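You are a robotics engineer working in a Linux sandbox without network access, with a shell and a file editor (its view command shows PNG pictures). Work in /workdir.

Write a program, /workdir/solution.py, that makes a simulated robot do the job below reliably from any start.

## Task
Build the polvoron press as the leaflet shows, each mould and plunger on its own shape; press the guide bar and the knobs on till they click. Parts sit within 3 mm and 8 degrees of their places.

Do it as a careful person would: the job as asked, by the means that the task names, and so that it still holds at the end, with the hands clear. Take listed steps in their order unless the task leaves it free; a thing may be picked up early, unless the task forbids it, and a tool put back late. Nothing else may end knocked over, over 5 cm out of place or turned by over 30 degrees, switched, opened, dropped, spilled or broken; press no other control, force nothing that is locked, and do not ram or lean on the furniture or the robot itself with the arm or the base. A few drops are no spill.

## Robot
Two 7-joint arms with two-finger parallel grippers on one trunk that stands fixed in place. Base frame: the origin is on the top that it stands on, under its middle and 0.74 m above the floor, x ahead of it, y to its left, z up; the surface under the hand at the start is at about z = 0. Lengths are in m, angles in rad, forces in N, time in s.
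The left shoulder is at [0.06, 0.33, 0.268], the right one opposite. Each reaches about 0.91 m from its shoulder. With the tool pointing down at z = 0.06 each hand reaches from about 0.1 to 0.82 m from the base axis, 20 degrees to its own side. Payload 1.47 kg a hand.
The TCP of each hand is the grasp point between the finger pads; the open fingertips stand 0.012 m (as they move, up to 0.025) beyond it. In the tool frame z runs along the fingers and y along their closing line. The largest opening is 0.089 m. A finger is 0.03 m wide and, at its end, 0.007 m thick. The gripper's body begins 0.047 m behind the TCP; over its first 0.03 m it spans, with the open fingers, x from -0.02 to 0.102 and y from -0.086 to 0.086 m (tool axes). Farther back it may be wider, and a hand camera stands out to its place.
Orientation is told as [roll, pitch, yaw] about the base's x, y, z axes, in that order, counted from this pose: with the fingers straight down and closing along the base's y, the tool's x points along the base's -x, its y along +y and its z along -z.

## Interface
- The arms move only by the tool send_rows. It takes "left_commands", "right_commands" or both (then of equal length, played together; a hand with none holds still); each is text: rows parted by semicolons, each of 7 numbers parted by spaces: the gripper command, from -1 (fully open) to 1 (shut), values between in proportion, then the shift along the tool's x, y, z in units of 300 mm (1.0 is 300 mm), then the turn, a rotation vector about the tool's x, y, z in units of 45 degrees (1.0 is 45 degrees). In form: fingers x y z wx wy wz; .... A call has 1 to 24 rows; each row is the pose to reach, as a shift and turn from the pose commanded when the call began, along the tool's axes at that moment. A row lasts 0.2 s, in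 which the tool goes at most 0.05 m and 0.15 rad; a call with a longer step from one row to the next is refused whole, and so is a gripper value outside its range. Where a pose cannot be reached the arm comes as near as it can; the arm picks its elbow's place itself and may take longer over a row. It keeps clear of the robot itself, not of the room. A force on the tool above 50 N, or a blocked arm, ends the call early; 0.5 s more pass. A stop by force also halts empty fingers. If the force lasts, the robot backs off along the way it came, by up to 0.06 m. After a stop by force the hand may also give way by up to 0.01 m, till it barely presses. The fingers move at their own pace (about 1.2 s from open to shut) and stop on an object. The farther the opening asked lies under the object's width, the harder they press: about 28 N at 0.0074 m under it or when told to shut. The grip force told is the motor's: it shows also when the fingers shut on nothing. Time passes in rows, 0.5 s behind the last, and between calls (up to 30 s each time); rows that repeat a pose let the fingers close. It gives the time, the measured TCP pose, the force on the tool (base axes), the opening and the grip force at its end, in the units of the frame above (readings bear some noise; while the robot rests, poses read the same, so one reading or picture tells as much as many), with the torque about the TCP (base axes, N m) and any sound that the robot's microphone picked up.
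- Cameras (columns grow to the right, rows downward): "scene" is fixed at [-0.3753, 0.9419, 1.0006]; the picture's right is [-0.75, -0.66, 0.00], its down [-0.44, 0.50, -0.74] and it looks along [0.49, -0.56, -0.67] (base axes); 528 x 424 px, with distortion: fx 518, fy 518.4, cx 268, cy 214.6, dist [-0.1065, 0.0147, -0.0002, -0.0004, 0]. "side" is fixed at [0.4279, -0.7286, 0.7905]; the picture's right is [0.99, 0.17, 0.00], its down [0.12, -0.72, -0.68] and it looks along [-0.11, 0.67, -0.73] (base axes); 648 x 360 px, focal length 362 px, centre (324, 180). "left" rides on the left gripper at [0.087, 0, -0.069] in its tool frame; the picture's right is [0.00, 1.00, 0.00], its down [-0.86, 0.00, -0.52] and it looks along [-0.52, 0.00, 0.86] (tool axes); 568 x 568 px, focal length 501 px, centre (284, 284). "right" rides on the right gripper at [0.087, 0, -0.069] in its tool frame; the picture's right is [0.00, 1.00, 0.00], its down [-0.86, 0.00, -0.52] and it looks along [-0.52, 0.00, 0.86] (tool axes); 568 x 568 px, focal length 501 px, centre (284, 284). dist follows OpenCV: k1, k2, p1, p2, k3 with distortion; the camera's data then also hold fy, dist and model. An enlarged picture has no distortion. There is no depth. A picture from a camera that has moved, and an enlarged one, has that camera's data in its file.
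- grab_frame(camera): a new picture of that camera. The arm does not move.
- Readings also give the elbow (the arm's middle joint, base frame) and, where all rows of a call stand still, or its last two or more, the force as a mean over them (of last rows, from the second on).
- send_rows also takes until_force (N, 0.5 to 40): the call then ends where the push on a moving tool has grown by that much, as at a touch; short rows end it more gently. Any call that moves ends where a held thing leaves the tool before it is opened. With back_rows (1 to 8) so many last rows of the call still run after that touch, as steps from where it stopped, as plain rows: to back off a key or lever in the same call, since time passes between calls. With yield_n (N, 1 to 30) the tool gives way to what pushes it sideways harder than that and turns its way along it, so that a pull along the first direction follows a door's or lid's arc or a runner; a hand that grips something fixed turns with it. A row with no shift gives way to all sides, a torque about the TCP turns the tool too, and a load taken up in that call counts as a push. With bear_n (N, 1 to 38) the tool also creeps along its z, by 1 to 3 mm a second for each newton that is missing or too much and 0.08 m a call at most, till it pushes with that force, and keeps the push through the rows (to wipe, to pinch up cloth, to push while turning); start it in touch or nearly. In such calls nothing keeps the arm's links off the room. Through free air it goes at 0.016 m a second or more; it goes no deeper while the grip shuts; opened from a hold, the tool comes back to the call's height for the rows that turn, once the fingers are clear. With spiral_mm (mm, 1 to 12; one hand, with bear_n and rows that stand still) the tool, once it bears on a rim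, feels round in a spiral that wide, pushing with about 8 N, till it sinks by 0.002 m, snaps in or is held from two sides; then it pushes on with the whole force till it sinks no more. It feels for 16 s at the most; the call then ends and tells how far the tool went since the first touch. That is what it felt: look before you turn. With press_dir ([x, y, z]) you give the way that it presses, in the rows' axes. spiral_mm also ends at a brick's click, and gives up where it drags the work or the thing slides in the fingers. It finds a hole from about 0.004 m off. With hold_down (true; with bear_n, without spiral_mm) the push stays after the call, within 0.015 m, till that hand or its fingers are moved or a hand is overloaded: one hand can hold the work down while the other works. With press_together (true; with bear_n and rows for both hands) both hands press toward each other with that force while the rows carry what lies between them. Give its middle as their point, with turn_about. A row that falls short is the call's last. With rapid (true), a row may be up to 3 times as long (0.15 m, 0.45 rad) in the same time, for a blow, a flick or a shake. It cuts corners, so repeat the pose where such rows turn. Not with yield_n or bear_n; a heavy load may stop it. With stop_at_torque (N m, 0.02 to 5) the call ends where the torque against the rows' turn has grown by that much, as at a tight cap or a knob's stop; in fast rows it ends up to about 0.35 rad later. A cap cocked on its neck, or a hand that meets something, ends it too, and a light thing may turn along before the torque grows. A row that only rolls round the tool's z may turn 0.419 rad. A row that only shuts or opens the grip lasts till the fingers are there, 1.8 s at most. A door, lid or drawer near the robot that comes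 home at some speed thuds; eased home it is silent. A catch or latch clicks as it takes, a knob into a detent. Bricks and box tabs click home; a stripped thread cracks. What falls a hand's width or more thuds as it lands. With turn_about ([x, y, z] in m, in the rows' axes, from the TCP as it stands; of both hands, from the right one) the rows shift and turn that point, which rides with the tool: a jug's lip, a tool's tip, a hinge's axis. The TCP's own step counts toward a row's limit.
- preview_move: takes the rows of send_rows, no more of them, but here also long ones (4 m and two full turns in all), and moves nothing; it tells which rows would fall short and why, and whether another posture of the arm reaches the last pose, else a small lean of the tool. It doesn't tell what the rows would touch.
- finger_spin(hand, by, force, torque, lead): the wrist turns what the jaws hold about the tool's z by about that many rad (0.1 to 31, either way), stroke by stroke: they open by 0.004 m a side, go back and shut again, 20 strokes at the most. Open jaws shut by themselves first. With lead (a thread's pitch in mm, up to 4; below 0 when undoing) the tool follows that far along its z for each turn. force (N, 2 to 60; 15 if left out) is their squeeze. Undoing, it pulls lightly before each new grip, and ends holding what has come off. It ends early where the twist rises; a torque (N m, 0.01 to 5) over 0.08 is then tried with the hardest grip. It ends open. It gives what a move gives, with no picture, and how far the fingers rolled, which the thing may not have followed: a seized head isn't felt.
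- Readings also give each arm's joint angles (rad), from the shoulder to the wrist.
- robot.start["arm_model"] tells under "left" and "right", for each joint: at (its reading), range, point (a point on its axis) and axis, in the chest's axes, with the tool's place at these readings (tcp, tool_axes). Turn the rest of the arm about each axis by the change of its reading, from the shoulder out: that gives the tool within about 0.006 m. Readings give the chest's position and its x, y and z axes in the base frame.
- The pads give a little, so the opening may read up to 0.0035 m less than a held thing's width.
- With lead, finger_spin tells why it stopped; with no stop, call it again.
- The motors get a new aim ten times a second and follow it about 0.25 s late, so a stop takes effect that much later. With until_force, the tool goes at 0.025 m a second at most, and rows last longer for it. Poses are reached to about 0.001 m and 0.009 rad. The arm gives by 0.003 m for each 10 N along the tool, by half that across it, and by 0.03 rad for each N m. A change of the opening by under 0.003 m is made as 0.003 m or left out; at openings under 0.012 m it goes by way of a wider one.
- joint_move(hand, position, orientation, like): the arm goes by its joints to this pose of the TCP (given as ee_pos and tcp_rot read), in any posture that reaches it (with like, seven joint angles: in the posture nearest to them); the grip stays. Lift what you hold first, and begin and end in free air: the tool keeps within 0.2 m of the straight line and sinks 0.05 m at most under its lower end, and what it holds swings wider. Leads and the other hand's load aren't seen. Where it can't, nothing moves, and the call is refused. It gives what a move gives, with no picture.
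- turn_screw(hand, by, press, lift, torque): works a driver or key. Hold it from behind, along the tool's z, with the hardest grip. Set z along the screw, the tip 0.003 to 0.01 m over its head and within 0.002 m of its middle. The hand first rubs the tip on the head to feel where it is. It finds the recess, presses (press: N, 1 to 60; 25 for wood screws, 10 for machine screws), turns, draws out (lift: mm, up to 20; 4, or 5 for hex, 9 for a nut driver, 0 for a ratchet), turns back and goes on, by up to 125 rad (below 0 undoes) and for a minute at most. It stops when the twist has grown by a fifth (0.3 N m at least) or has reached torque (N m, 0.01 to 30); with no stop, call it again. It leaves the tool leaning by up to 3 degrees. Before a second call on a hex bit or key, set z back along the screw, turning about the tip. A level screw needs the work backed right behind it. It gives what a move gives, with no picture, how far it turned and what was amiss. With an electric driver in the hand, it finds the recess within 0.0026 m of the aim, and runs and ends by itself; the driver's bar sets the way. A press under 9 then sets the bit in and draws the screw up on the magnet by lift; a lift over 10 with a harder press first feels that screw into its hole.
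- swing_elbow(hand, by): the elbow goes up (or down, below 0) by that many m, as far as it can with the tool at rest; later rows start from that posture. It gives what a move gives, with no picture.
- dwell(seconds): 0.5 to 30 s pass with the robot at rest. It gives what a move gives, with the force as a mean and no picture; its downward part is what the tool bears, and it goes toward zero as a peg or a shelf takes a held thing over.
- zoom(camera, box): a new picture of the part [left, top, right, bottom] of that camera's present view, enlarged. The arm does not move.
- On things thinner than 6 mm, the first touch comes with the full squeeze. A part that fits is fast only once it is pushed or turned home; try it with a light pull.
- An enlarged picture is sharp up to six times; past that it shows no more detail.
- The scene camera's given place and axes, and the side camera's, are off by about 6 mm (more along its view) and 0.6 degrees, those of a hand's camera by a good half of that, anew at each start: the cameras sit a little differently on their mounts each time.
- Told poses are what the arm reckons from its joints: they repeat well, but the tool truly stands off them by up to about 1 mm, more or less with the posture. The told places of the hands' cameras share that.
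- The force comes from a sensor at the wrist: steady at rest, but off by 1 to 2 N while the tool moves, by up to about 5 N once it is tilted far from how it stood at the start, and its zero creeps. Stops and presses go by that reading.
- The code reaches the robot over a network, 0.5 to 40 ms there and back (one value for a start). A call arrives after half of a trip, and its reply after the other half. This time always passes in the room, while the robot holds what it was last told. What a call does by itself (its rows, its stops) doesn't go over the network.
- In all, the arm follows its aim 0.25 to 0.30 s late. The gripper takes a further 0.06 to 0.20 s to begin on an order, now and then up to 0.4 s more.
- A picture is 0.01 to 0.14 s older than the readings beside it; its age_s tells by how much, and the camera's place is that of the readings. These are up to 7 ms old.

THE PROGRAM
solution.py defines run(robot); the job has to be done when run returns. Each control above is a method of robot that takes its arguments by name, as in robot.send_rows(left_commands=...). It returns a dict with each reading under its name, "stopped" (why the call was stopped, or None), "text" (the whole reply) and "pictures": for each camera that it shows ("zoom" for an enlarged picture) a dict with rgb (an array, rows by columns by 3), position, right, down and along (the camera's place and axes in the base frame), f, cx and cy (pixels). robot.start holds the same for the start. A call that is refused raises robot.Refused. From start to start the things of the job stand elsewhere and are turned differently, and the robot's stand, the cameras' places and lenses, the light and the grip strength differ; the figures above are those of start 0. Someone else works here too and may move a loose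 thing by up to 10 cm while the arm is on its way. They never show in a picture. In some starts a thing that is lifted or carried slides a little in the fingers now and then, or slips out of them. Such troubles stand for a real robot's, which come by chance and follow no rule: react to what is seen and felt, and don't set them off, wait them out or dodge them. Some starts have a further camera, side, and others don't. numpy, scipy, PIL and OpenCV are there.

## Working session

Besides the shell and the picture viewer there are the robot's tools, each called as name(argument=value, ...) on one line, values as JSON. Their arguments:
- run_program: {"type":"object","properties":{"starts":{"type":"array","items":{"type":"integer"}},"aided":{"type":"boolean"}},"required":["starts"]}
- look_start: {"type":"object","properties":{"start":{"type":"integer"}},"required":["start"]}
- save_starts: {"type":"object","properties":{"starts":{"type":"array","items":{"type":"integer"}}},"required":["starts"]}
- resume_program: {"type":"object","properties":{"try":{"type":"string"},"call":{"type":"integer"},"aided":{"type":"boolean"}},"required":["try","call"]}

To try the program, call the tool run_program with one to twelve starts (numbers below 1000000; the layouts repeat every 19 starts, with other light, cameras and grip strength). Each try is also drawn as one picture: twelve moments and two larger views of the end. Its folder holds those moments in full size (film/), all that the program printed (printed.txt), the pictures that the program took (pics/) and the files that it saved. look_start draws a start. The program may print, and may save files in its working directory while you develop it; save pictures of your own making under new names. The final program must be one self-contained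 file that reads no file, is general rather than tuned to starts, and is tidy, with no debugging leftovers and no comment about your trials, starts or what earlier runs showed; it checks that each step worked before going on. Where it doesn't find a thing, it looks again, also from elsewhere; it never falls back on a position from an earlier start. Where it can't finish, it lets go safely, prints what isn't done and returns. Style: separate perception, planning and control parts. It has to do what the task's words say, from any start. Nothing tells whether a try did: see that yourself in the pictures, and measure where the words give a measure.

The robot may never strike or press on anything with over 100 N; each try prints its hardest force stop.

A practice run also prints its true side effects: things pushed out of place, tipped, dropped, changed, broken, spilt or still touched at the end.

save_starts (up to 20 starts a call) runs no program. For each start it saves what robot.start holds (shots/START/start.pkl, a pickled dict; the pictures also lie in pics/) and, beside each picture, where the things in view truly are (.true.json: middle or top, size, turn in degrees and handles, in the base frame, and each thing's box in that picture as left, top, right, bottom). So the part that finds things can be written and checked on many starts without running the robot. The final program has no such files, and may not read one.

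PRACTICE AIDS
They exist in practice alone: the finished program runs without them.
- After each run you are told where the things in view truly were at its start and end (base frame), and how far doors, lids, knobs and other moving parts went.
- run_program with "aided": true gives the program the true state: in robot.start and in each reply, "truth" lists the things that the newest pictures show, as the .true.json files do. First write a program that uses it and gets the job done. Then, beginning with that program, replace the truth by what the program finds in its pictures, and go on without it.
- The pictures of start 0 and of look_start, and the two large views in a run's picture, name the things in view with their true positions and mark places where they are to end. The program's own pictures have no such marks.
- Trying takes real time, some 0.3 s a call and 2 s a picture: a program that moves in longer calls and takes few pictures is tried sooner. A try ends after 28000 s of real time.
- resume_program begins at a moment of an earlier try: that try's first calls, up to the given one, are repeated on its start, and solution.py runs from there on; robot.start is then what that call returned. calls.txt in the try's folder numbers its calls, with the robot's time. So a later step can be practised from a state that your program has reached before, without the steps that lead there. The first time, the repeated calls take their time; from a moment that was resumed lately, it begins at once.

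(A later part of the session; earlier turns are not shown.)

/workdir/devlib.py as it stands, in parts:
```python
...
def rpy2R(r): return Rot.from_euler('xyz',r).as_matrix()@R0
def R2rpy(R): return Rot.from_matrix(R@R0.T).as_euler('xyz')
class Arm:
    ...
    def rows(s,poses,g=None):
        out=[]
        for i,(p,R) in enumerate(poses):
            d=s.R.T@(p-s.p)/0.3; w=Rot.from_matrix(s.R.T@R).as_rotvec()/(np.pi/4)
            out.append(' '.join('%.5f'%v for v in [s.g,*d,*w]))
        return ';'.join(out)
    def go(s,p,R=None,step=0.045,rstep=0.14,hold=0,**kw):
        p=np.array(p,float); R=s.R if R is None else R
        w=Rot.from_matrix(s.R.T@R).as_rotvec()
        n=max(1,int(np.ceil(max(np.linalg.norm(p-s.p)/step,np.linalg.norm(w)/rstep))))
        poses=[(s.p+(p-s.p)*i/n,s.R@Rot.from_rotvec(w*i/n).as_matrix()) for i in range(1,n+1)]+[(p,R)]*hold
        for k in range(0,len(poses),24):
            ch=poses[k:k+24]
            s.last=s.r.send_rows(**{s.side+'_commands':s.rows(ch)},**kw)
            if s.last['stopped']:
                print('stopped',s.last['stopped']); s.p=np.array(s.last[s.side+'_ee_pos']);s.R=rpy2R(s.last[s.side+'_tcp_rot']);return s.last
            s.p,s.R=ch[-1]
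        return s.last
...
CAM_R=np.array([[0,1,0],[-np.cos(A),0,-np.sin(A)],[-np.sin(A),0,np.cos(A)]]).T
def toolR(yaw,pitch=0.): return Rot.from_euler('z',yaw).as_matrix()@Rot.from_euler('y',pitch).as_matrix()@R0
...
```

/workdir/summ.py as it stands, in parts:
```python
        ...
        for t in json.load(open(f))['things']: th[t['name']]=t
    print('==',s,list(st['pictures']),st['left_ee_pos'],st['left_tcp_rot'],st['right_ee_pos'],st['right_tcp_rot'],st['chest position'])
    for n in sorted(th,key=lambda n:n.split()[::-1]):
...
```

View /workdir/runs/003_start0/film.png

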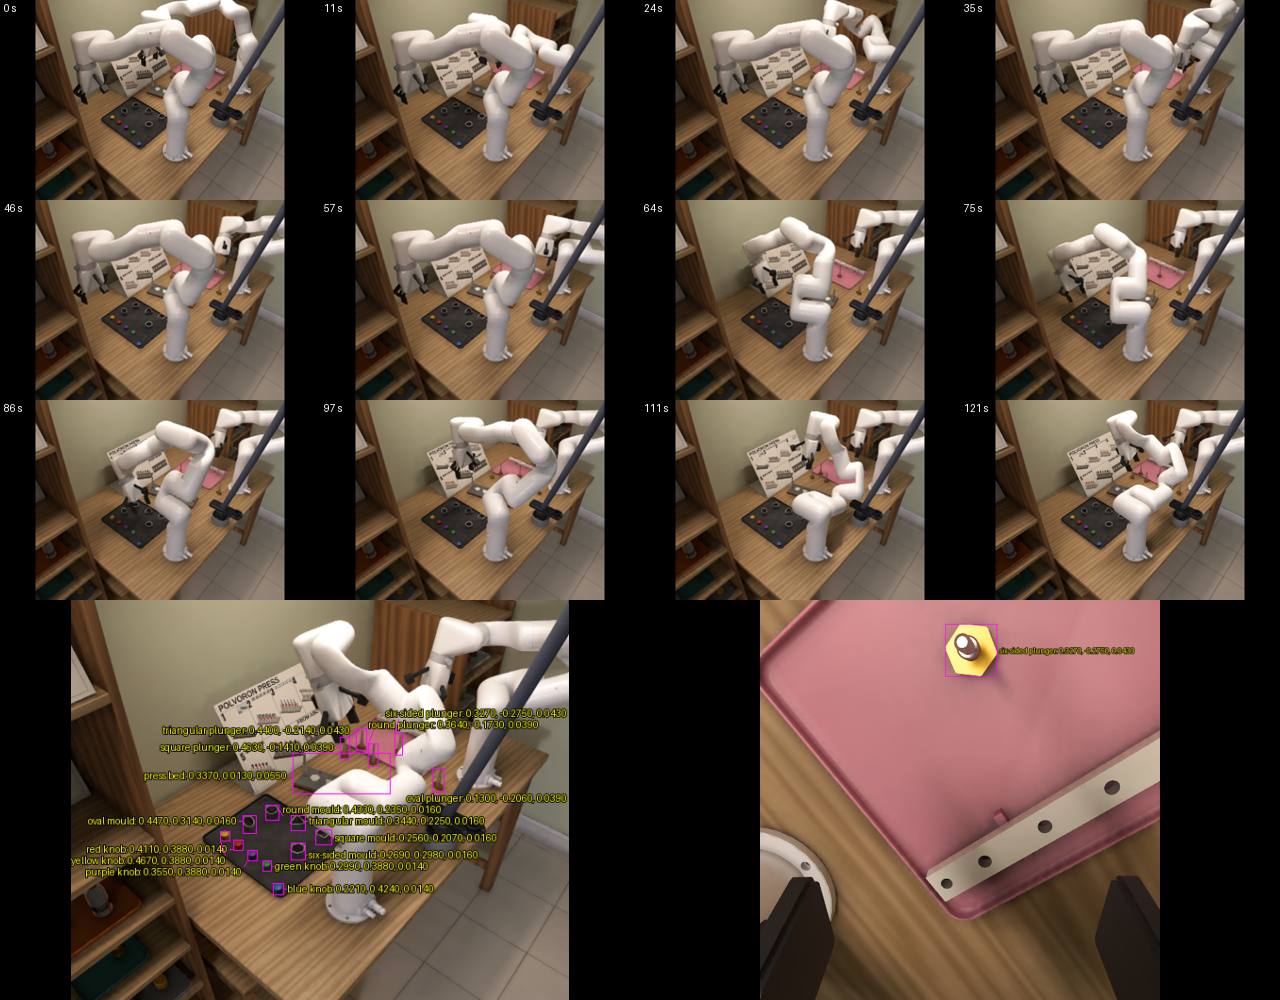

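```bash
cd /workdir; cat > mg.py <<'E'
import sys,cv2,numpy as np
def mont(files,cols,size=None,out='view/a.png',label=True):
    ims=[]
    for f in files:
        im=cv2.imread(f) if isinstance(f,str) else f
        if size: im=cv2.resize(im,(size,int(size*im.shape[0]/im.shape[1])),interpolation=cv2.INTER_AREA)
        im=np.ascontiguousarray(im)
        if label and isinstance(f,str): cv2.putText(im,f.split('/')[-1][:-4],(4,16),0,0.5,(0,255,255),1)
        ims.append(im)
    H=max(i.shape[0] for i in ims);W=max(i.shape[1] for i in ims)
    ims=[cv2.copyMakeBorder(i,0,H-i.shape[0],0,W-i.shape[1],cv2.BORDER_CONSTANT) for i in ims]
    while len(ims)%cols: ims.append(np.zeros_like(ims[0]))
    cv2.imwrite(out,np.vstack([np.hstack(ims[i:i+cols]) for i in range(0,len(ims),cols)]))
if __name__=='__main__': mont(sys.argv[3:],int(sys.argv[1]),int(sys.argv[2]))
E
D=runs/003_start0; python3 mg.py 4 400 $D/bedR0.png $D/bedR0_z0.png $D/bedR0_z2.png $D/bedR3_z3.png $D/bedR3_z5.png $D/mo_round0.png $D/mo_round0_z0.png $D/mo_round1_z0.png $D/mo_square1_z0.png $D/mo_triangular0_z0.png $D/mo_six-sided1_z0.png $D/mo_red1_z0.png
```

```text
(no output)
```

View /workdir/view/a.png

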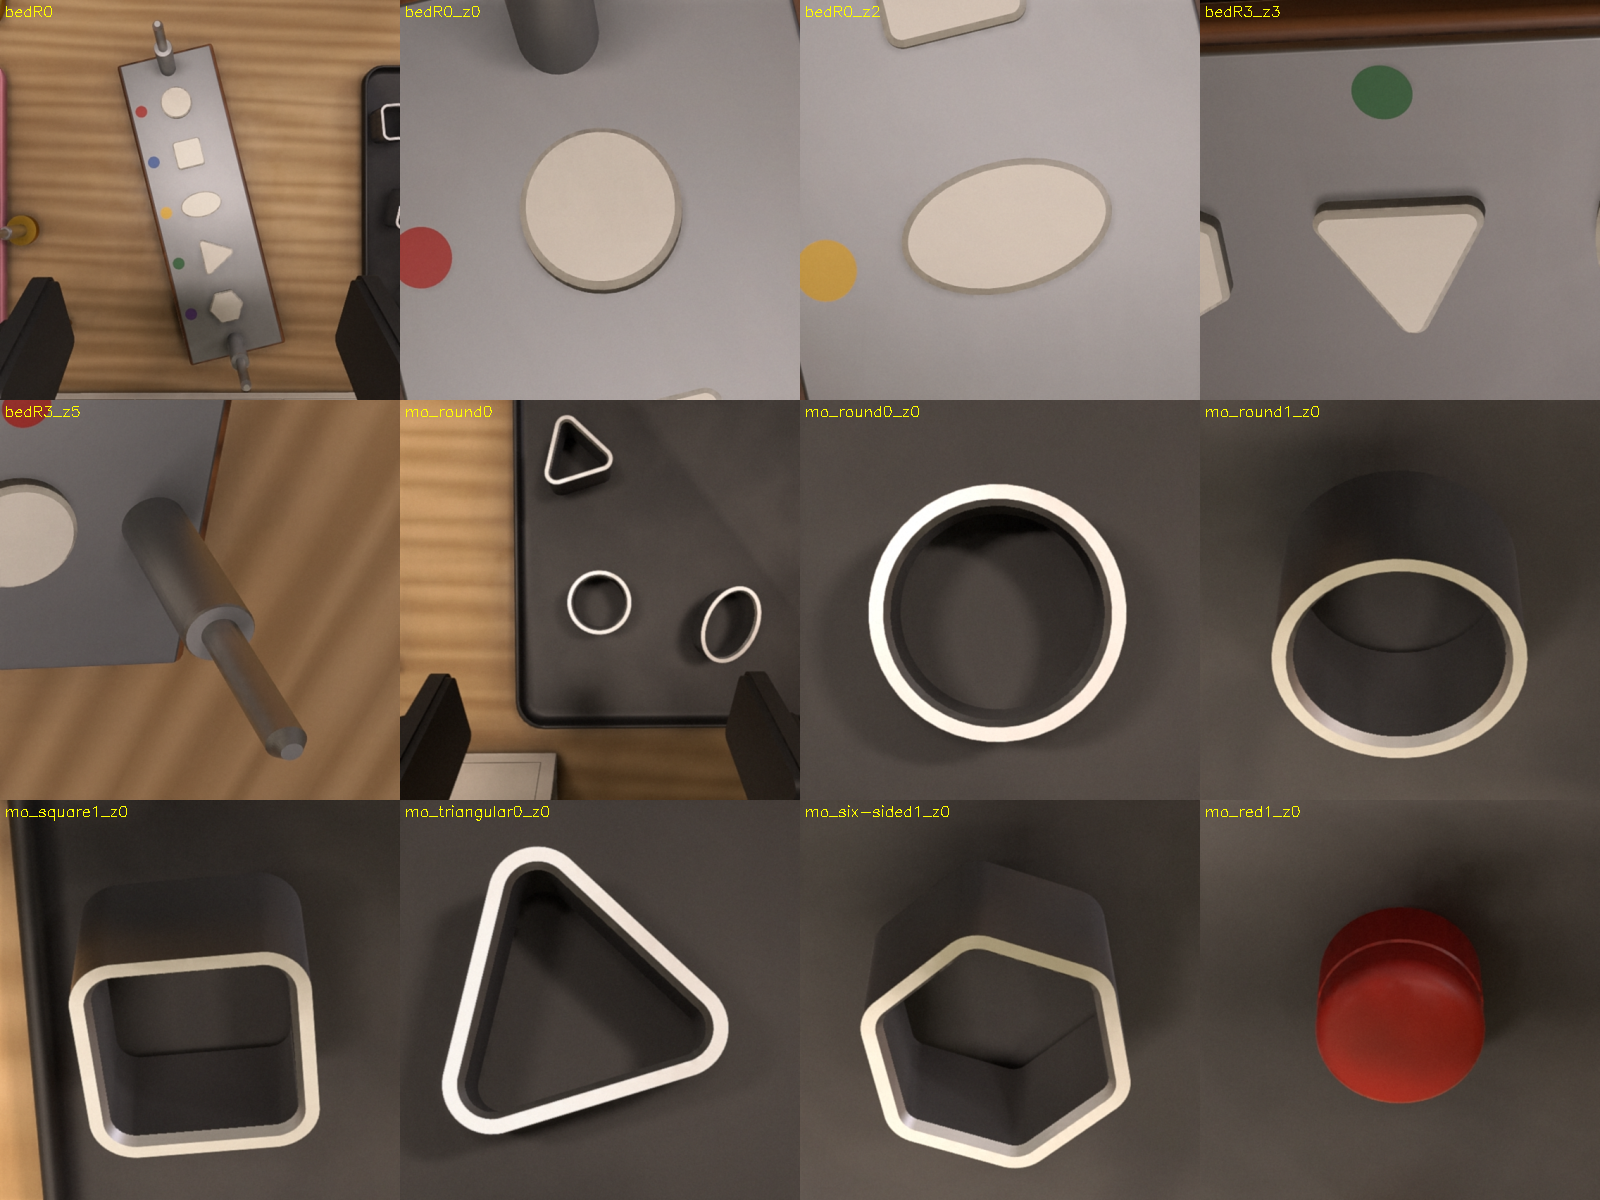

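```bash
cd /workdir; cat > t1.py <<'E'
from devlib import *
import glob
def fk(m,q):
    R=np.eye(3);t=np.zeros(3)
    for a,p,d in zip(m['axis'],m['point'],np.array(q)-m['at']):
        Q=Rot.from_rotvec(np.array(a)/np.linalg.norm(a)*d).as_matrix(); p=np.array(p)
        t=t+R@(p-Q@p);R=R@Q
    return R@m['tcp']+t,R@np.array(m['tool_axes']).T
np.set_printoptions(precision=4,suppress=True,linewidth=160)
for s in range(0,19,2):
    st=pickle.load(open(f'shots/{s}/start.pkl','rb'))
    for side in('left','right'):
        pic=st['pictures'][side];R=rpy2R(st[side+'_tcp_rot']);C=np.c_[pic['right'],pic['down'],pic['along']]
        print(s,side,pic['f'],pic['cx'],R.T@(pic['position']-st[side+'_ee_pos']),Rot.from_matrix((R@CAM_R).T@C).as_rotvec(),st[side+'_joint angles'], 'dist' in pic)
st=pickle.load(open('shots/0/start.pkl','rb'))
for f in sorted(glob.glob('runs/003_start0/bed??.pkl')):
    pic=pickle.load(open(f,'rb'));e=pic['extra'];R=rpy2R(e['tcp_rot']);C=np.c_[pic['right'],pic['down'],pic['along']]
    p,Rf=fk(st['arm_model'][e['side']],e['joint angles'])
    print(f[-9:],R.T@(pic['position']-e['ee_pos']),Rot.from_matrix((R@CAM_R).T@C).as_rotvec(),p+st['chest position']-e['ee_pos'],Rot.from_matrix((Rf@CAM_R).T@C).as_rotvec())
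E
python3 t1.py
```

```text
0 left 501.4 284.0 [ 0.0875  0.0001 -0.0694] [ 0.0001  0.0015 -0.0022] [-0.894, -0.412, 0.258, 2.157, 0.105, 1.384, 2.468] False
0 right 501.4 284.0 [ 0.0873 -0.0006 -0.0698] [-0.0005  0.0018 -0.0016] [0.745, 0.333, 0.072, 1.553, -0.024, 1.257, -2.321] False
2 left 501.4 284.0 [ 0.087   0.0001 -0.0697] [0.0003 0.0006 0.0005] [1.353, -0.794, -0.764, 2.197, -0.515, 1.574, -2.382] False
2 right 501.4 284.0 [ 0.0872  0.     -0.0699] [-0.0012  0.0003 -0.0006] [1.417, -0.342, -0.874, 2.149, -0.278, 1.23, -2.473] False
4 left 501.4 284.0 [ 0.0869  0.0008 -0.0696] [ 0.0003 -0.      0.0004] [-0.995, -0.374, 0.45, 2.194, 0.166, 1.292, 2.525] False
4 right 501.4 284.0 [ 0.0868  0.0003 -0.0687] [-0.0006  0.0022  0.    ] [0.637, 0.236, 0.119, 1.393, -0.028, 1.513, -2.389] False
6 left 501.4 284.0 [ 0.0875 -0.     -0.0693] [ 0.0001 -0.0011  0.0017] [-0.604, -0.405, -0.003, 2.075, -0.002, 1.471, 2.534] False
6 right 501.4 284.0 [ 0.0871 -0.0006 -0.0699] [ 0.0003 -0.0007  0.0016] [0.541, 0.187, 0.194, 1.665, -0.037, 1.29, -2.402] False
8 left 501.4 284.0 [ 0.0867 -0.0003 -0.0695] [-0.0015  0.0014 -0.0008] [0.946, -0.525, -0.33, 2.161, -0.162, 1.48, -2.471] False
8 right 501.4 284.0 [ 0.0863 -0.0003 -0.0698] [-0.0009  0.0018 -0.0005] [0.764, -0.241, -0.093, 2.028, -0.023, 1.353, -2.464] False
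10 left 501.4 284.0 [ 0.0867  0.0004 -0.0694] [ 0.0009 -0.0003  0.001 ] [0.745, -0.236, -0.077, 2.03, -0.019, 1.347, -2.464] False
10 right 501.4 284.0 [ 0.0871  0.0006 -0.0694] [ 0.002  -0.      0.0008] [1.295, -0.705, -0.752, 2.211, -0.461, 1.496, -2.429] False
12 left 501.4 284.0 [ 0.0873 -0.0003 -0.0695] [-0.0005  0.001   0.0007] [-0.724, -0.424, 0.473, 2.288, 0.199, 1.241, 2.787] False
12 right 501.4 284.0 [ 0.087  -0.0005 -0.0696] [-0.0009  0.0005  0.0004] [0.443, 0.072, 0.195, 1.827, -0.016, 1.244, -2.498] False
14 left 501.4 284.0 [ 0.0863  0.0002 -0.0694] [-0.0004 -0.0006 -0.0005] [-0.848, -0.675, 0.457, 2.302, 0.279, 1.466, 2.635] False
14 right 501.4 284.0 [ 0.0866  0.0004 -0.0698] [-0.0002 -0.0003 -0.001 ] [0.613, 0.206, 0.127, 1.517, -0.026, 1.422, -2.4] False
16 left 501.4 284.0 [ 0.0872 -0.0004 -0.0694] [-0.0018 -0.0006 -0.0008] [1.278, -0.482, -0.986, 2.215, -0.421, 1.237, -2.648] False
16 right 501.4 284.0 [ 0.0852 -0.0004 -0.0681] [-0.002  -0.0011 -0.0011] [1.093, -0.456, -0.433, 2.194, -0.19, 1.37, -2.403] False
18 left 501.4 284.0 [ 0.0864  0.0007 -0.0686] [ 0.0003 -0.0013 -0.0014] [1.264, -0.719, -0.773, 2.307, -0.485, 1.414, -2.429] False
18 right 501.4 284.0 [ 0.0874  0.0001 -0.0696] [-0.0002 -0.0008 -0.0017] [0.422, 0.073, 0.227, 1.696, -0.016, 1.375, -2.492] False
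bedL0.pkl [ 0.0874 -0.0001 -0.0689] [-0.0003 -0.0003 -0.0022] [ 0.0002  0.0004 -0.0006] [-0.0004 -0.0021  0.0009]
bedL1.pkl [ 0.0873 -0.0007 -0.069 ] [-0.0002  0.0011 -0.002 ] [-0.0002 -0.     -0.0001] [-0.0003  0.0003 -0.001 ]
bedL2.pkl [ 0.0867 -0.001  -0.0693] [ 0.0002 -0.     -0.0015] [0.0001 0.0004 0.0002] [-0.0004 -0.0001  0.0006]
bedL3.pkl [ 0.0869 -0.0007 -0.0695] [ 0.0004  0.0014 -0.0005] [-0.0001  0.0001  0.    ] [-0.0006  0.0012 -0.0009]
bedL4.pkl [ 0.086  -0.0006 -0.0695] [ 0.0009 -0.0003 -0.0007] [-0.0001  0.0003 -0.0004] [ 0.0006 -0.0003 -0.0006]
bedL5.pkl [ 0.0868 -0.0004 -0.0691] [-0.0005  0.001  -0.0009] [ 0.0003  0.0001 -0.0002] [ 0.0003 -0.0007 -0.0004]
bedL6.pkl [ 0.0877 -0.0003 -0.0694] [-0.0012  0.0006 -0.0009] [-0.0001 -0.      0.0003] [-0.0006  0.0013 -0.0019]
bedL7.pkl [ 0.0874  0.0001 -0.0692] [-0.0002  0.0009 -0.0014] [ 0.0005  0.0002 -0.0001] [-0.0009  0.0014 -0.0004]
bedR0.pkl [ 0.0872 -0.0003 -0.0695] [ 0.0001 -0.0005 -0.0028] [-0.0002  0.0007  0.0004] [ 0.0011 -0.0007 -0.0001]
bedR1.pkl [ 0.0875 -0.0002 -0.0697] [ 0.0003  0.0003 -0.0012] [-0.0002 -0.0002 -0.0002] [-0.0016  0.0001 -0.0004]
bedR2.pkl [ 0.0873  0.0005 -0.0698] [ 0.0002 -0.0001 -0.0013] [-0.0004  0.0004  0.    ] [-0.0003  0.0004  0.0016]
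bedR3.pkl [ 0.0869  0.0004 -0.0699] [-0.0009  0.0017 -0.001 ] [-0.0002  0.0003  0.0001] [-0.0003  0.0007 -0.0001]
bedR4.pkl [ 0.0869  0.0006 -0.0698] [-0.0012  0.0006 -0.0021] [0.0002 0.0002 0.0004] [ 0.0003  0.0014 -0.0016]
bedR5.pkl [ 0.0873 -0.     -0.0696] [-0.0008  0.0018 -0.0004] [ 0.0002  0.0002 -0.0001] [-0.0007 -0.0006 -0.0015]
bedR6.pkl [ 0.0868 -0.0006 -0.0699] [ 0.0005  0.001  -0.0012] [-0.0003  0.0003 -0.0001] [ 0.0015 -0.0007  0.0001]
bedR7.pkl [ 0.0868 -0.0006 -0.0696] [-0.001  -0.0007 -0.0013] [-0.0007  0.0005 -0.0003] [0.0006 0.0009 0.0004]
```

```bash
cd /workdir; python3 mg.py 4 480 $(for s in 1 2 4 7 9 10 11 12 13 15 16 17; do cp shots/$s/pics/000_scene.png view/s$s.png; echo view/s$s.png; done); cp view/a.png view/b.png; python3 mg.py 4 480 $(for s in 9 10 11 12 13 14 15 16 17 18; do cp shots/$s/pics/000_side.png view/d$s.png; echo view/d$s.png; done)
```

```text
(no output)
```

View /workdir/view/b.png

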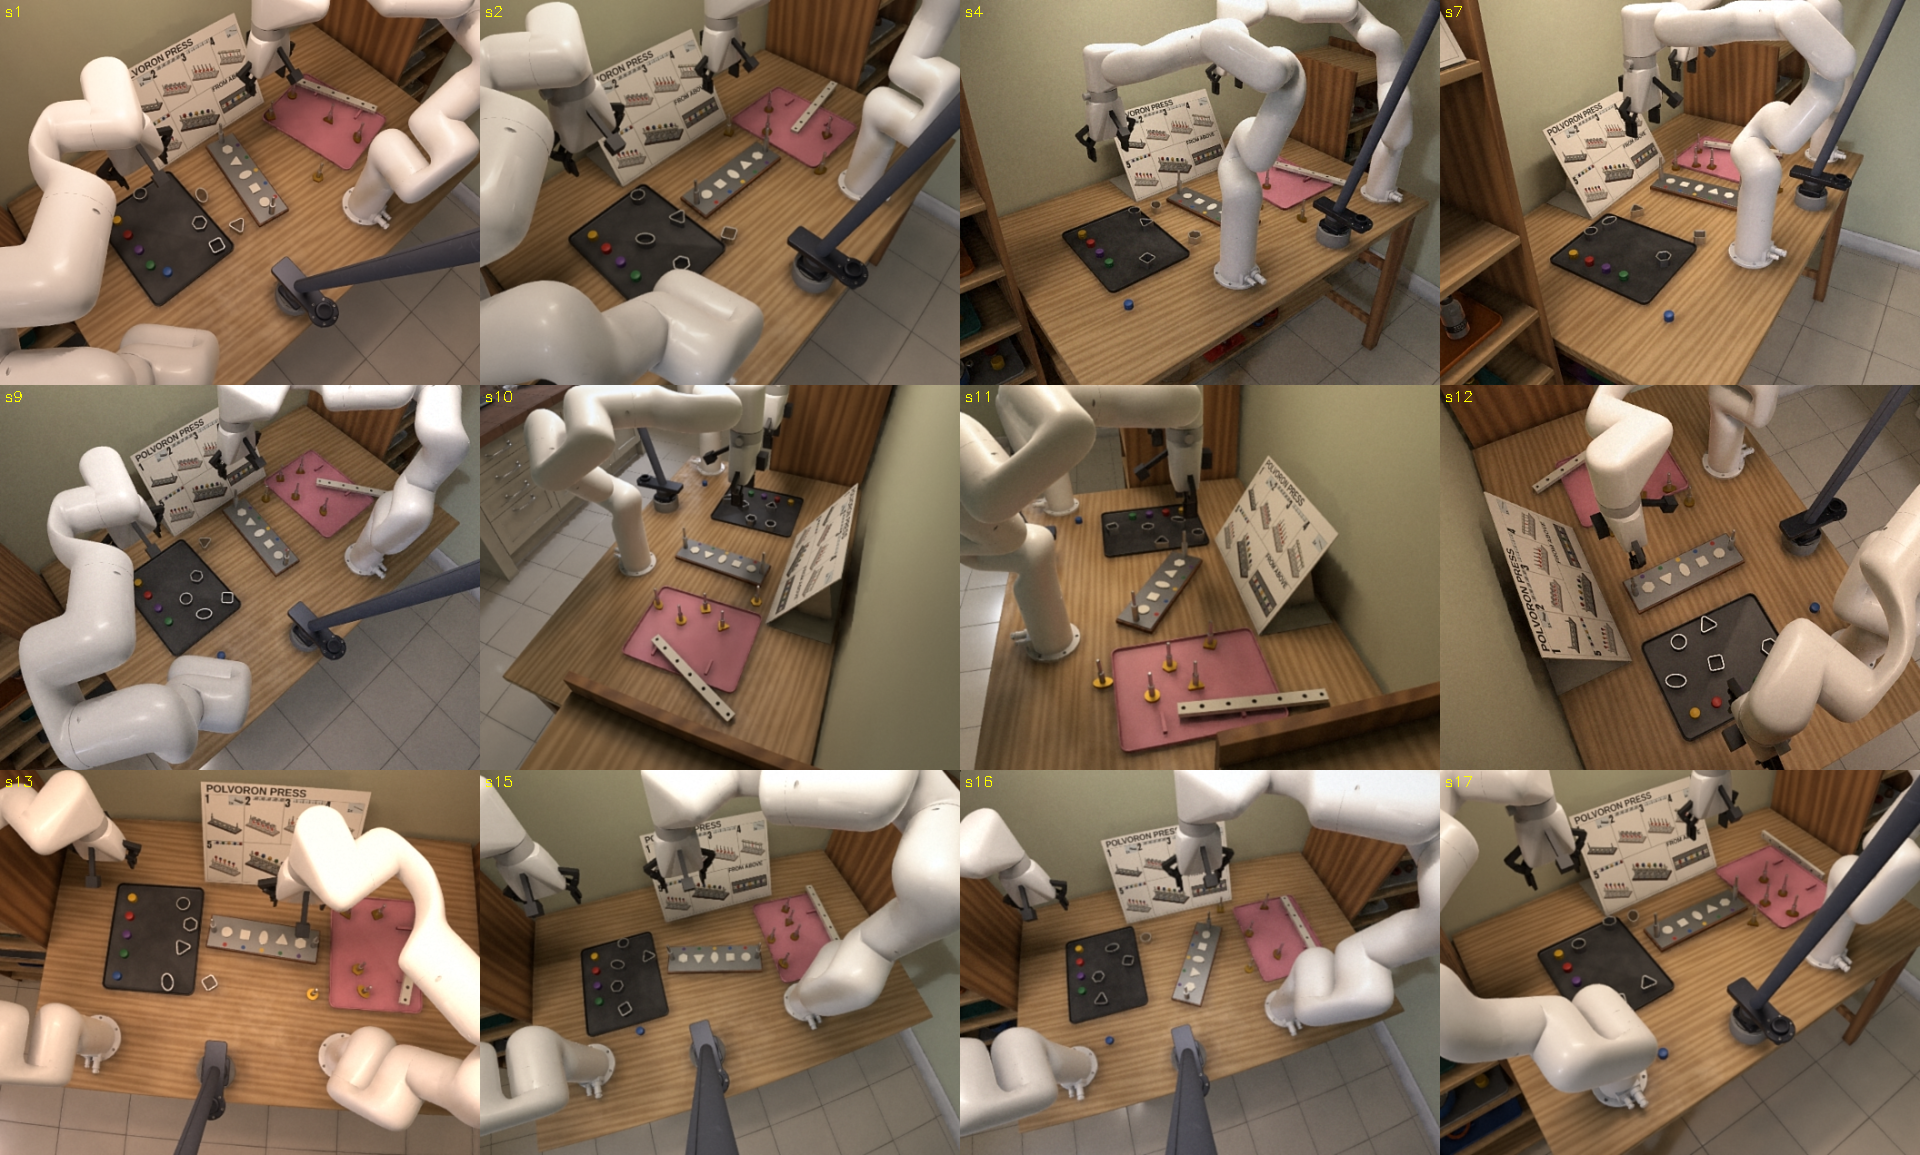

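View /workdir/view/a.png

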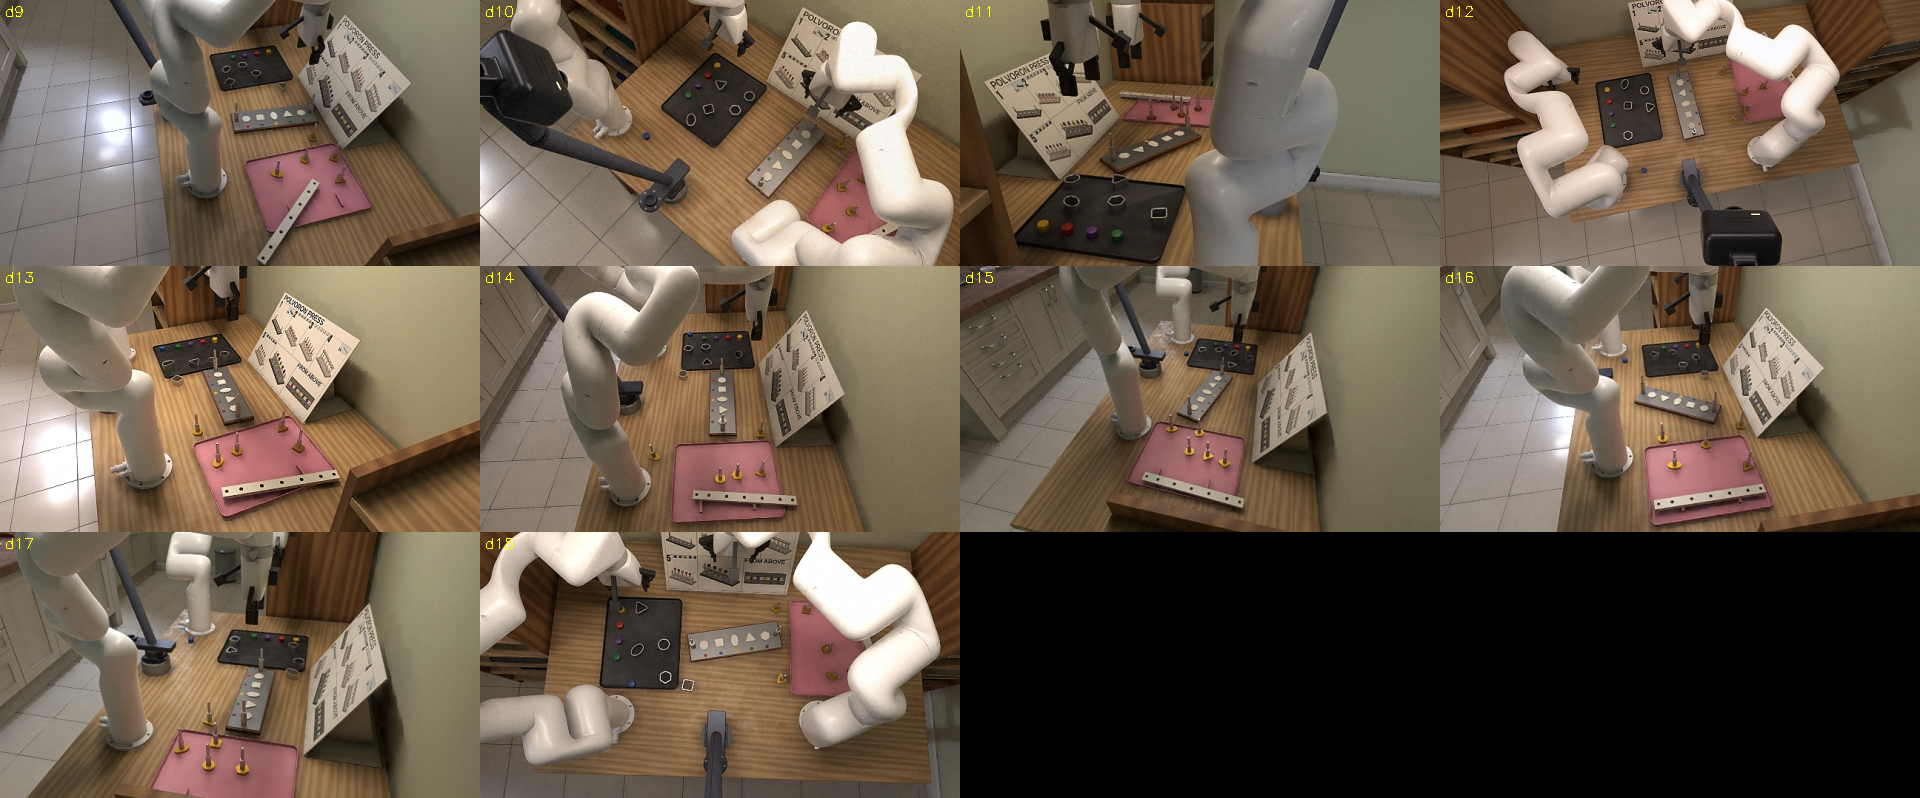

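```bash
cd /workdir; mkdir -p src; cat > src/a_geometry.py <<'E'
"""Builds the polvoron press: moulds, plungers, guide bar and knobs, in the leaflet's order."""
import itertools
from dataclasses import dataclass, field

import cv2
import numpy as np
from scipy import ndimage
from scipy.spatial.transform import Rotation

# ======================================================================================
# Geometry. Poses are 4 x 4 matrices in the base frame; lengths are in m, angles in rad.
# ======================================================================================

MM = 1e-3
UP = np.array([0.0, 0.0, 1.0])
FINGERS_DOWN = np.diag([-1.0, 1.0, -1.0])


def unit(v):
    v = np.asarray(v, float)
    return v / (np.linalg.norm(v, axis=-1, keepdims=True) + 1e-12)


def wrap(angle, period=2 * np.pi):
    return (angle + period / 2) % period - period / 2


def turn(rotvec):
    return Rotation.from_rotvec(rotvec).as_matrix()


def turn_vector(matrix):
    return Rotation.from_matrix(matrix).as_rotvec()


def pose(position=(0, 0, 0), rotation=None):
    result = np.eye(4)
    result[:3, 3] = position
    if rotation is not None:
        result[:3, :3] = rotation
    return result


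def upright(x, y, z, yaw=0.0):
    return pose((x, y, z), turn(UP * yaw))


def inverse(a):
    return pose(-a[:3, :3].T @ a[:3, 3], a[:3, :3].T)


def carry(a, points):
    """Points given in the frame of the pose a, told in the frame outside it."""
    return np.asarray(points, float) @ a[:3, :3].T + a[:3, 3]


def shifted(a, by):
    return pose(a[:3, 3] + by, a[:3, :3])


def at_height(a, z):
    return shifted(a, UP * (z - a[2, 3]))


def yaw_of(a):
    return np.arctan2(a[1, 0] - a[0, 1], a[0, 0] + a[1, 1])


def tilt_of(a):
    return np.arccos(np.clip(a[2, 2], -1, 1))


def difference(a, b):
    """Distance and angle between two poses."""
    return np.linalg.norm(a[:3, 3] - b[:3, 3]), np.linalg.norm(turn_vector(a[:3, :3].T @ b[:3, :3]))


def between(a, b, share):
    swing = turn_vector(a[:3, :3].T @ b[:3, :3])
    return pose(a[:3, 3] + share * (b[:3, 3] - a[:3, 3]), a[:3, :3] @ turn(share * swing))


def tool_pose(position, yaw, pitch=0.0):
    """The tool with its fingers down, pitched about its closing line and then turned by yaw."""
    return pose(position, turn(UP * yaw) @ turn([0, pitch, 0]) @ FINGERS_DOWN)


def tool_yaw(tool):
    return np.arctan2(-tool[0, 1], tool[1, 1])
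E
cat > src/c_kinematics.py <<'E'
class Kinematics:
    """The postures of one arm that reach a tool pose, listed by the angle of the last joint."""

    def __init__(self, model, chest_position):
        self.rest = np.array(model["at"])
        self.limits = np.array(model["range"])
        self.axes = unit(model["axis"])
        self.points = np.array(model["point"]) + chest_position
        self.tool = pose(np.array(model["tcp"]) + chest_position, np.array(model["tool_axes"]).T)
        self.shoulder = self.points[1]

    def _turns(self, joint, angles):
        return turn(np.multiply.outer(angles, self.axes[joint]))

    @staticmethod
    def _angle(axis, start, end):
        """The turn about axis that takes start toward end."""
        along = (start * axis).sum(-1) * (end * axis).sum(-1)
        return np.arctan2((np.cross(start, end) * axis).sum(-1), (start * end).sum(-1) - along)

    @staticmethod
    def _cone_meeting(a, cos_a, b, cos_b, side):
        """The unit vector with the given cosines to a and b, on one side of their plane."""
        ab = (a * b).sum(-1)
        rest = np.maximum(1 - ab ** 2, 1e-9)
        ka, kb = (cos_a - ab * cos_b) / rest, (cos_b - ab * cos_a) / rest
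        out = (1 - ka * cos_a - kb * cos_b) / rest
        out = np.sqrt(np.where(out < -0.01, np.nan, np.maximum(out, 0)))
        return ka[..., None] * a + kb[..., None] * b + (side * out)[..., None] * np.cross(a, b)

    def solve(self, tool, last_angles):
        """All postures within the joints' ranges, one in each row."""
        last, bend_side, shoulder_side = (g.ravel() for g in np.meshgrid(last_angles, [1, -1], [1, -1]))
        a, point, apply = self.axes, self.points, lambda m, v: np.einsum("...ij,...j->...i", m, v)
        moved = tool @ inverse(self.tool)
        undo = self._turns(6, self.rest[6] - last)
        wrist = carry(moved, point[6] + undo @ (point[5] - point[6])) - self.shoulder
        hand = moved[:3, :3] @ undo

        upper, fore = self.shoulder - point[3], point[5] - point[3]
        cosine = (upper @ upper + fore @ fore - (wrist ** 2).sum(-1)) / (
            2 * np.linalg.norm(upper) * np.linalg.norm(fore))
        now = self._angle(a[3], fore, upper)
        elbow = now - np.sign(now) * np.arccos(np.clip(cosine, -1, 1))
        bend = self._turns(3, elbow)
        reach, forearm = unit(bend @ fore - upper), bend @ a[4]
        with np.errstate(invalid="ignore"):
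            goal = self._cone_meeting(unit(wrist), (reach * forearm).sum(-1), hand @ a[5], 0 * last, bend_side)
            valid = (np.abs(cosine) < 1) & np.isfinite(goal[:, 0])
            goal = np.where(valid[:, None], goal, forearm)

        def triad(u, v):
            n = unit(np.cross(u, v))
            return np.stack([u, n, np.cross(u, n)], -1)

        ball = triad(unit(wrist), goal) @ triad(reach, forearm).swapaxes(1, 2)
        pointing = ball @ a[2]
        middle = self._cone_meeting(a[0] + 0 * pointing, pointing @ a[0], a[1], a[2] @ a[1] + 0 * last, shoulder_side)
        middle = np.nan_to_num(middle)
        first, second = self._angle(a[0], middle, pointing), self._angle(a[1], a[2], middle)
        left = (self._turns(0, first) @ self._turns(1, second)).swapaxes(1, 2) @ ball
        third = self._angle(a[2], a[3], left @ a[3])
        left = (ball @ bend).swapaxes(1, 2) @ hand
        fifth = self._angle(a[4], a[5], left @ a[5])
        sixth = self._angle(a[5], a[4], apply(self._turns(4, -fifth) @ left, a[4]))
        q = self.rest + np.stack([first, second, third, elbow, fifth, sixth, last - self.rest[6]], -1)
        centre = self.limits.mean(1)
        q = centre + wrap(q - centre)
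        return q[valid & (q > self.limits[:, 0]).all(1) & (q < self.limits[:, 1]).all(1)]

    def forward(self, postures):
        """For each posture: the points of its seven joints, and the tool's pose."""
        postures = np.atleast_2d(postures)
        rotation = np.tile(np.eye(3), (len(postures), 1, 1))
        shift = np.zeros((len(postures), 3))
        joints = []
        for j, point in enumerate(self.points):
            joints.append(rotation @ point + shift)
            rotation = rotation @ self._turns(j, postures[:, j] - self.rest[j])
            shift = joints[-1] - rotation @ point
        tools = np.tile(np.eye(4), (len(postures), 1, 1))
        tools[:, :3, :3] = rotation @ self.tool[:3, :3]
        tools[:, :3, 3] = rotation @ self.tool[:3, 3] + shift
        return np.stack(joints, 1), tools
E
cat > t2.py <<'E'
import pickle,time
exec(open('src/a_geometry.py').read());exec(open('src/c_kinematics.py').read())
np.set_printoptions(precision=2,suppress=True,linewidth=160)
st=pickle.load(open('shots/0/start.pkl','rb'))
for side in('left','right'):
    K=Kinematics(st['arm_model'][side],np.array(st['chest position']))
    T=tool_pose([0.35,0.,0.04],-2.5,0.1)
    t=time.time();Q=K.solve(T,np.linspace(-3,3,31));print(time.time()-t,len(Q))
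    J,Ts=K.forward(Q);print(np.abs(Ts-T).max())
K=Kinematics(st['arm_model']['left'],np.array(st['chest position']))
for r in (0.12,0.17,0.3):
    T=tool_pose([0.06+r,0.33,0.03],np.pi)
    Q=K.solve(T,np.linspace(-3,0,11));J,Ts=K.forward(Q)
    print(r)
    for q,j in zip(Q,J):
        if j[3,2]>0.3 and abs(q[2])<2: print(q,j[3]-K.shoulder,j[5]-K.shoulder)
E
python3 t2.py
```

```text
0.0017693042755126953 38
3.890876906917362e-05
0.0011017322540283203 37
0.00010661997569477721
0.12
[ 0.23 -0.19 -0.18  2.95  3.05 -0.38 -3.  ] [-0.    0.01  0.3 ] [ 0.2  -0.01  0.01]
[ 0.66 -0.23 -0.5   2.96  2.85 -0.4  -2.7 ] [-0.    0.03  0.3 ] [ 0.19 -0.03  0.01]
[ 0.98 -0.31 -0.71  2.99  2.65 -0.43 -2.4 ] [0.   0.06 0.29] [ 0.18 -0.05  0.01]
[ 1.22 -0.42 -0.85  3.03  2.45 -0.49 -2.1 ] [0.01 0.09 0.28] [ 0.16 -0.07  0.01]
[ 1.43 -0.59 -0.99  3.08  2.22 -0.62 -1.8 ] [0.02 0.14 0.26] [ 0.14 -0.07  0.01]
[ 1.64 -0.94 -1.19  3.15  1.95 -0.94 -1.5 ] [0.06 0.22 0.19] [ 0.11 -0.08  0.01]
[-1.5   0.94  1.95  3.15  1.95 -0.94 -1.5 ] [0.06 0.22 0.19] [ 0.11 -0.08  0.01]
0.17
[ 0.87 -0.06 -0.83  2.78  3.04 -0.4  -3.  ] [0.04 0.01 0.29] [ 0.25 -0.01  0.01]
[ 1.34 -0.14 -1.2   2.8   2.81 -0.41 -2.7 ] [0.04 0.03 0.29] [ 0.24 -0.03  0.01]
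[-1.8   0.14  1.94  2.8   2.81 -0.41 -2.7 ] [0.04 0.03 0.29] [ 0.24 -0.03  0.01]
[ 1.48 -0.24 -1.25  2.83  2.59 -0.45 -2.4 ] [0.04 0.06 0.29] [ 0.23 -0.05  0.01]
[-1.66  0.24  1.89  2.83  2.59 -0.45 -2.4 ] [0.04 0.06 0.29] [ 0.23 -0.05  0.01]
[ 1.57 -0.39 -1.27  2.87  2.35 -0.53 -2.1 ] [0.05 0.1  0.28] [ 0.21 -0.07  0.01]
[-1.57  0.39  1.87  2.87  2.35 -0.53 -2.1 ] [0.05 0.1  0.28] [ 0.21 -0.07  0.01]
[ 1.66 -0.62 -1.31  2.93  2.08 -0.7  -1.8 ] [0.06 0.15 0.25] [ 0.19 -0.07  0.01]
[-1.48  0.62  1.83  2.93  2.08 -0.7  -1.8 ] [0.06 0.15 0.25] [ 0.19 -0.07  0.01]
[ 1.79 -1.31 -1.47  3.    1.71 -1.33 -1.5 ] [0.11 0.26 0.08] [ 0.16 -0.08  0.01]
[-1.35  1.31  1.67  3.    1.71 -1.33 -1.5 ] [0.11 0.26 0.08] [ 0.16 -0.08  0.01]
0.3
[-1.36 -1.05  1.55  2.73  1.33  1.1  -0.9 ] [-0.   -0.26  0.15] [ 0.25 -0.06  0.01]
[ 1.78  1.05 -1.59  2.73  1.33  1.1  -0.9 ] [-0.   -0.26  0.15] [ 0.25 -0.06  0.01]
[-1.28 -0.42  1.45  2.8   0.85  0.57 -0.6 ] [ 0.02 -0.12  0.27] [ 0.24 -0.04  0.01]
[ 1.87  0.42 -1.69  2.8   0.85  0.57 -0.6 ] [ 0.02 -0.12  0.27] [ 0.24 -0.04  0.01]
[-1.   -0.19  1.1   2.84  0.43  0.42 -0.3 ] [ 0.02 -0.05  0.29] [ 0.23 -0.02  0.01]
[-0.   -0.1   0.    2.85  0.    0.39  0.  ] [ 0.02 -0.    0.3 ] [ 0.22 -0.    0.01]
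[-0.18  0.3   0.22  2.32  3.01 -0.53 -3.  ] [0.14 0.01 0.26] [ 0.38 -0.01  0.01]
[-0.53  0.35  0.66  2.34  2.74 -0.56 -2.7 ] [0.14 0.04 0.26] [ 0.37 -0.03  0.01]
[-0.81  0.46  1.01  2.38  2.45 -0.63 -2.4 ] [0.14 0.08 0.25] [ 0.36 -0.05  0.01]
[ 2.13 -0.67 -1.85  2.43  2.14 -0.78 -2.1 ] [0.15 0.14 0.22] [ 0.34 -0.07  0.01]
[-1.01  0.67  1.29  2.43  2.14 -0.78 -2.1 ] [0.14 0.14 0.22] [ 0.34 -0.07  0.01]
[ 2.   -1.32 -1.59  2.5   1.7  -1.36 -1.8 ] [0.17 0.24 0.07] [ 0.32 -0.07  0.01]
[-1.14  1.32  1.55  2.5   1.7  -1.36 -1.8 ] [0.17 0.24 0.07] [ 0.32 -0.07  0.01]
```

```bash
cd /workdir; cat > solution.py <<'E'
import sys; sys.path.insert(0,'/workdir')
from devlib import *
exec(open('/workdir/src/a_geometry.py').read());exec(open('/workdir/src/c_kinematics.py').read())
np.set_printoptions(precision=2,suppress=True,linewidth=160)
def run(robot):
    st=robot.start
    L=Arm(robot,'left');Rr=Arm(robot,'right')
    K={s:Kinematics(st['arm_model'][s],np.array(st['chest position'])) for s in('left','right')}
    known=set(st)|{'truth'}
    def rep(a,tag,r):
        print(tag,r['time_s'],np.array(r[a.side+'_joint angles']),'err',1000*(np.array(r[a.side+'_ee_pos'])-a.p),np.array(r[a.side+'_elbow']),{k:v for k,v in r.items() if k not in known and 'allow' not in k})
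    def nominal(a,p,yaw,pitch=0):
        Q=K[a.side].solve(tool_pose(p,yaw,pitch),np.linspace(-3,3,121))
        return Q[np.argmin(np.abs(Q[:,2])+np.abs(Q[:,4]))]
    def jm(a,p,yaw,pitch=0):
        q=nominal(a,p,yaw,pitch);R=toolR(yaw,pitch)
        t=time.time();r=robot.joint_move(hand=a.side,position=list(map(float,p)),orientation=list(map(float,R2rpy(R))),like=list(map(float,q)))
        a.p=np.array(p,float);a.R=R;print('like',q,time.time()-t);rep(a,'jm',r)
    jm(Rr,[0.35,-0.33,0.28],-1.0)
    jm(L,[0.36,0.33,0.25],-2.0)
    for p,yaw in [([0.36,0.33,0.12],-2),([0.36,0.1,0.2],-2),([0.36,0.1,0.2],-3.14),([0.36,0.1,0.2],-4.5),([0.36,0.1,0.2],-5.8),([0.36,-0.1,0.2],-5.8),([0.36,-0.1,0.2],-4),([0.36,0.33,0.2],-3.14),([0.3,0.33,0.12],-3.14),([0.26,0.33,0.12],-3.14),([0.23,0.33,0.12],-3.14),([0.2,0.33,0.12],-3.14),([0.36,0.33,0.2],-3.14)]:
        rep(L,str((p,yaw)),L.go(p,toolR(yaw)))
        if np.linalg.norm(L.p-L.last['left_ee_pos'])>0.003: L.p=np.array(L.last['left_ee_pos']);L.R=rpy2R(L.last['left_tcp_rot'])
    jm(L,[0.36,0.33,0.2],-3.14)
    def pv(a,p,yaw,pitch=0):
        r=robot.preview_move(**{a.side+'_commands':a.rows([(np.array(p)+[0,0,0.12],toolR(yaw,pitch)),(np.array(p),toolR(yaw,pitch))])});return r['text'][:170]
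    for r in (0.11,0.14,0.17,0.2):
        for pitch in(0,-0.25,-0.45):
            print(r,pitch,pv(L,[0.06+r,0.33,0.03],-3.14,pitch))
    jm(Rr,[0.25,0.0,0.2],-1.5)
    jm(L,[0.36,0.45,0.28],-3.14)
    for p in([0.056,0.215,0.03],[0.117,0.232,0.03],[0.161,0.282,0.03],[0.076,0.189,0.03]):
        for yaw in (0.5,-0.5,-1.57,-2.5):
            print(p,yaw,pv(Rr,p,yaw))
E
```

```text
(no output)
```

run_program(starts=[0])

```text
start 0: the program ran to its end; ended at 37 s after 46 calls; force stops 0; side effects: none; picture: runs/004_start0/film.png
truly, at the start (base frame, m): press bed middle [0.337, 0.013, 0.055], turned 14.0 degrees; round mould middle [0.433, 0.235, 0.016], turned -144.0 degrees; round plunger middle [0.364, -0.173, 0.039], turned -155.0 degrees; square mould middle [0.256, 0.207, 0.016], turned -175.0 degrees; square plunger middle [0.463, -0.141, 0.039], turned -43.0 degrees; oval mould middle [0.447, 0.314, 0.016], turned 64.0 degrees; oval plunger middle [0.13, -0.206, 0.039], turned 77.0 degrees; triangular mould middle [0.344, 0.225, 0.016], turned -13.0 degrees; triangular plunger middle [0.44, -0.214, 0.043], turned 87.0 degrees; six-sided mould middle [0.269, 0.298, 0.016], turned 40.0 degrees; six-sided plunger middle [0.327, -0.275, 0.043], turned -12.0 degrees; red knob middle [0.411, 0.388, 0.014], turned -90.0 degrees; blue knob middle [0.221, 0.424, 0.014], turned -46.0 degrees; yellow knob middle [0.467, 0.388, 0.014], turned -90.0 degrees; green knob middle [0.299, 0.388, 0.014], turned -90.0 degrees; purple knob middle [0.355, 0.388, 0.014], turned -90.0 degrees
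truly, at the end (base frame, m): press bed middle [0.337, 0.013, 0.055], turned 14.0 degrees; round mould middle [0.433, 0.235, 0.016], turned -144.0 degrees; round plunger middle [0.364, -0.173, 0.039], turned -155.0 degrees; square mould middle [0.256, 0.207, 0.016], turned -175.0 degrees; square plunger middle [0.463, -0.141, 0.039], turned -43.0 degrees; oval mould middle [0.447, 0.314, 0.016], turned 64.0 degrees; oval plunger middle [0.13, -0.206, 0.039], turned 77.0 degrees; triangular mould middle [0.344, 0.225, 0.016], turned -13.0 degrees; triangular plunger middle [0.44, -0.214, 0.043], turned 87.0 degrees; six-sided mould middle [0.269, 0.298, 0.016], turned 40.0 degrees; six-sided plunger middle [0.327, -0.275, 0.043], turned -12.0 degrees; red knob middle [0.411, 0.388, 0.014], turned -90.0 degrees; blue knob middle [0.221, 0.424, 0.014], turned -46.0 degrees; yellow knob middle [0.467, 0.388, 0.014], turned -90.0 degrees; green knob middle [0.299, 0.388, 0.014], turned -90.0 degrees; purple knob middle [0.355, 0.388, 0.014], turned -90.0 degrees
e)
[0.056, 0.215, 0.03] -2.5 right hand would fall short: row 1, 2 (row 1: the arm would meet the other arm; short by 0.093 m and 0.314 rad; no clear posture reaches the last pose from here)
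[0.117, 0.232, 0.03] 0.5 right hand would fall short: row 1, 2 (row 1: the arm would meet the other arm; short by 0.075 m and 0.559 rad; no clear posture reaches the last pose from here)
[0.117, 0.232, 0.03] -0.5 right hand would fall short: row 1, 2 (row 1: the arm would meet the other arm; short by 0.136 m and 0.506 rad; no clear posture reaches the last pose from here; it does 
[0.117, 0.232, 0.03] -1.57 right hand would fall short: row 1, 2 (row 1: the arm would meet the other arm; short by 0.094 m and 0.035 rad; no clear posture reaches the last pose from here; it does 
[0.117, 0.232, 0.03] -2.5 right hand would fall short: row 1, 2 (row 1: the arm would meet the other arm; short by 0.092 m and 0.332 rad; no clear posture reaches the last pose from here)
[0.161, 0.282, 0.03] 0.5 right hand would fall short: row 1, 2 (row 1: the arm would meet the other arm; short by 0.15 m and 0.995 rad; no clear posture reaches the last pose from here)
[0.161, 0.282, 0.03] -0.5 right hand would fall short: row 1, 2 (row 1: the arm would meet the other arm; short by 0.155 m and 0.524 rad; no clear posture reaches the last pose from here)
[0.161, 0.282, 0.03] -1.57 right hand would fall short: row 1, 2 (row 1: the arm would meet the other arm; short by 0.088 m and 0.017 rad; no clear posture reaches the last pose from here)
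[0.161, 0.282, 0.03] -2.5 right hand would fall short: row 1, 2 (row 1: the arm would meet the other arm; short by 0.123 m and 0.401 rad; no clear posture reaches the last pose from here)
[0.076, 0.189, 0.03] 0.5 right hand would fall short: row 1, 2 (row 1: the arm would meet the other arm; short by 0.076 m and 0.593 rad; no clear posture reaches the last pose from here; it does 
[0.076, 0.189, 0.03] -0.5 right hand would fall short: row 1, 2 (row 1: the arm would meet the other arm; short by 0.118 m and 0.454 rad; no clear posture reaches the last pose from here; it does 
[0.076, 0.189, 0.03] -1.57 right hand would fall short: row 1, 2 (row 1: the arm would meet the other arm; short by 0.112 m and 0.017 rad; no clear posture reaches the last pose from here; it does 
[0.076, 0.189, 0.03] -2.5 right hand would fall short: row 1, 2 (row 1: the arm would meet the other arm; short by 0.059 m and 0.227 rad; no clear posture reaches the last pose from here; it does
```

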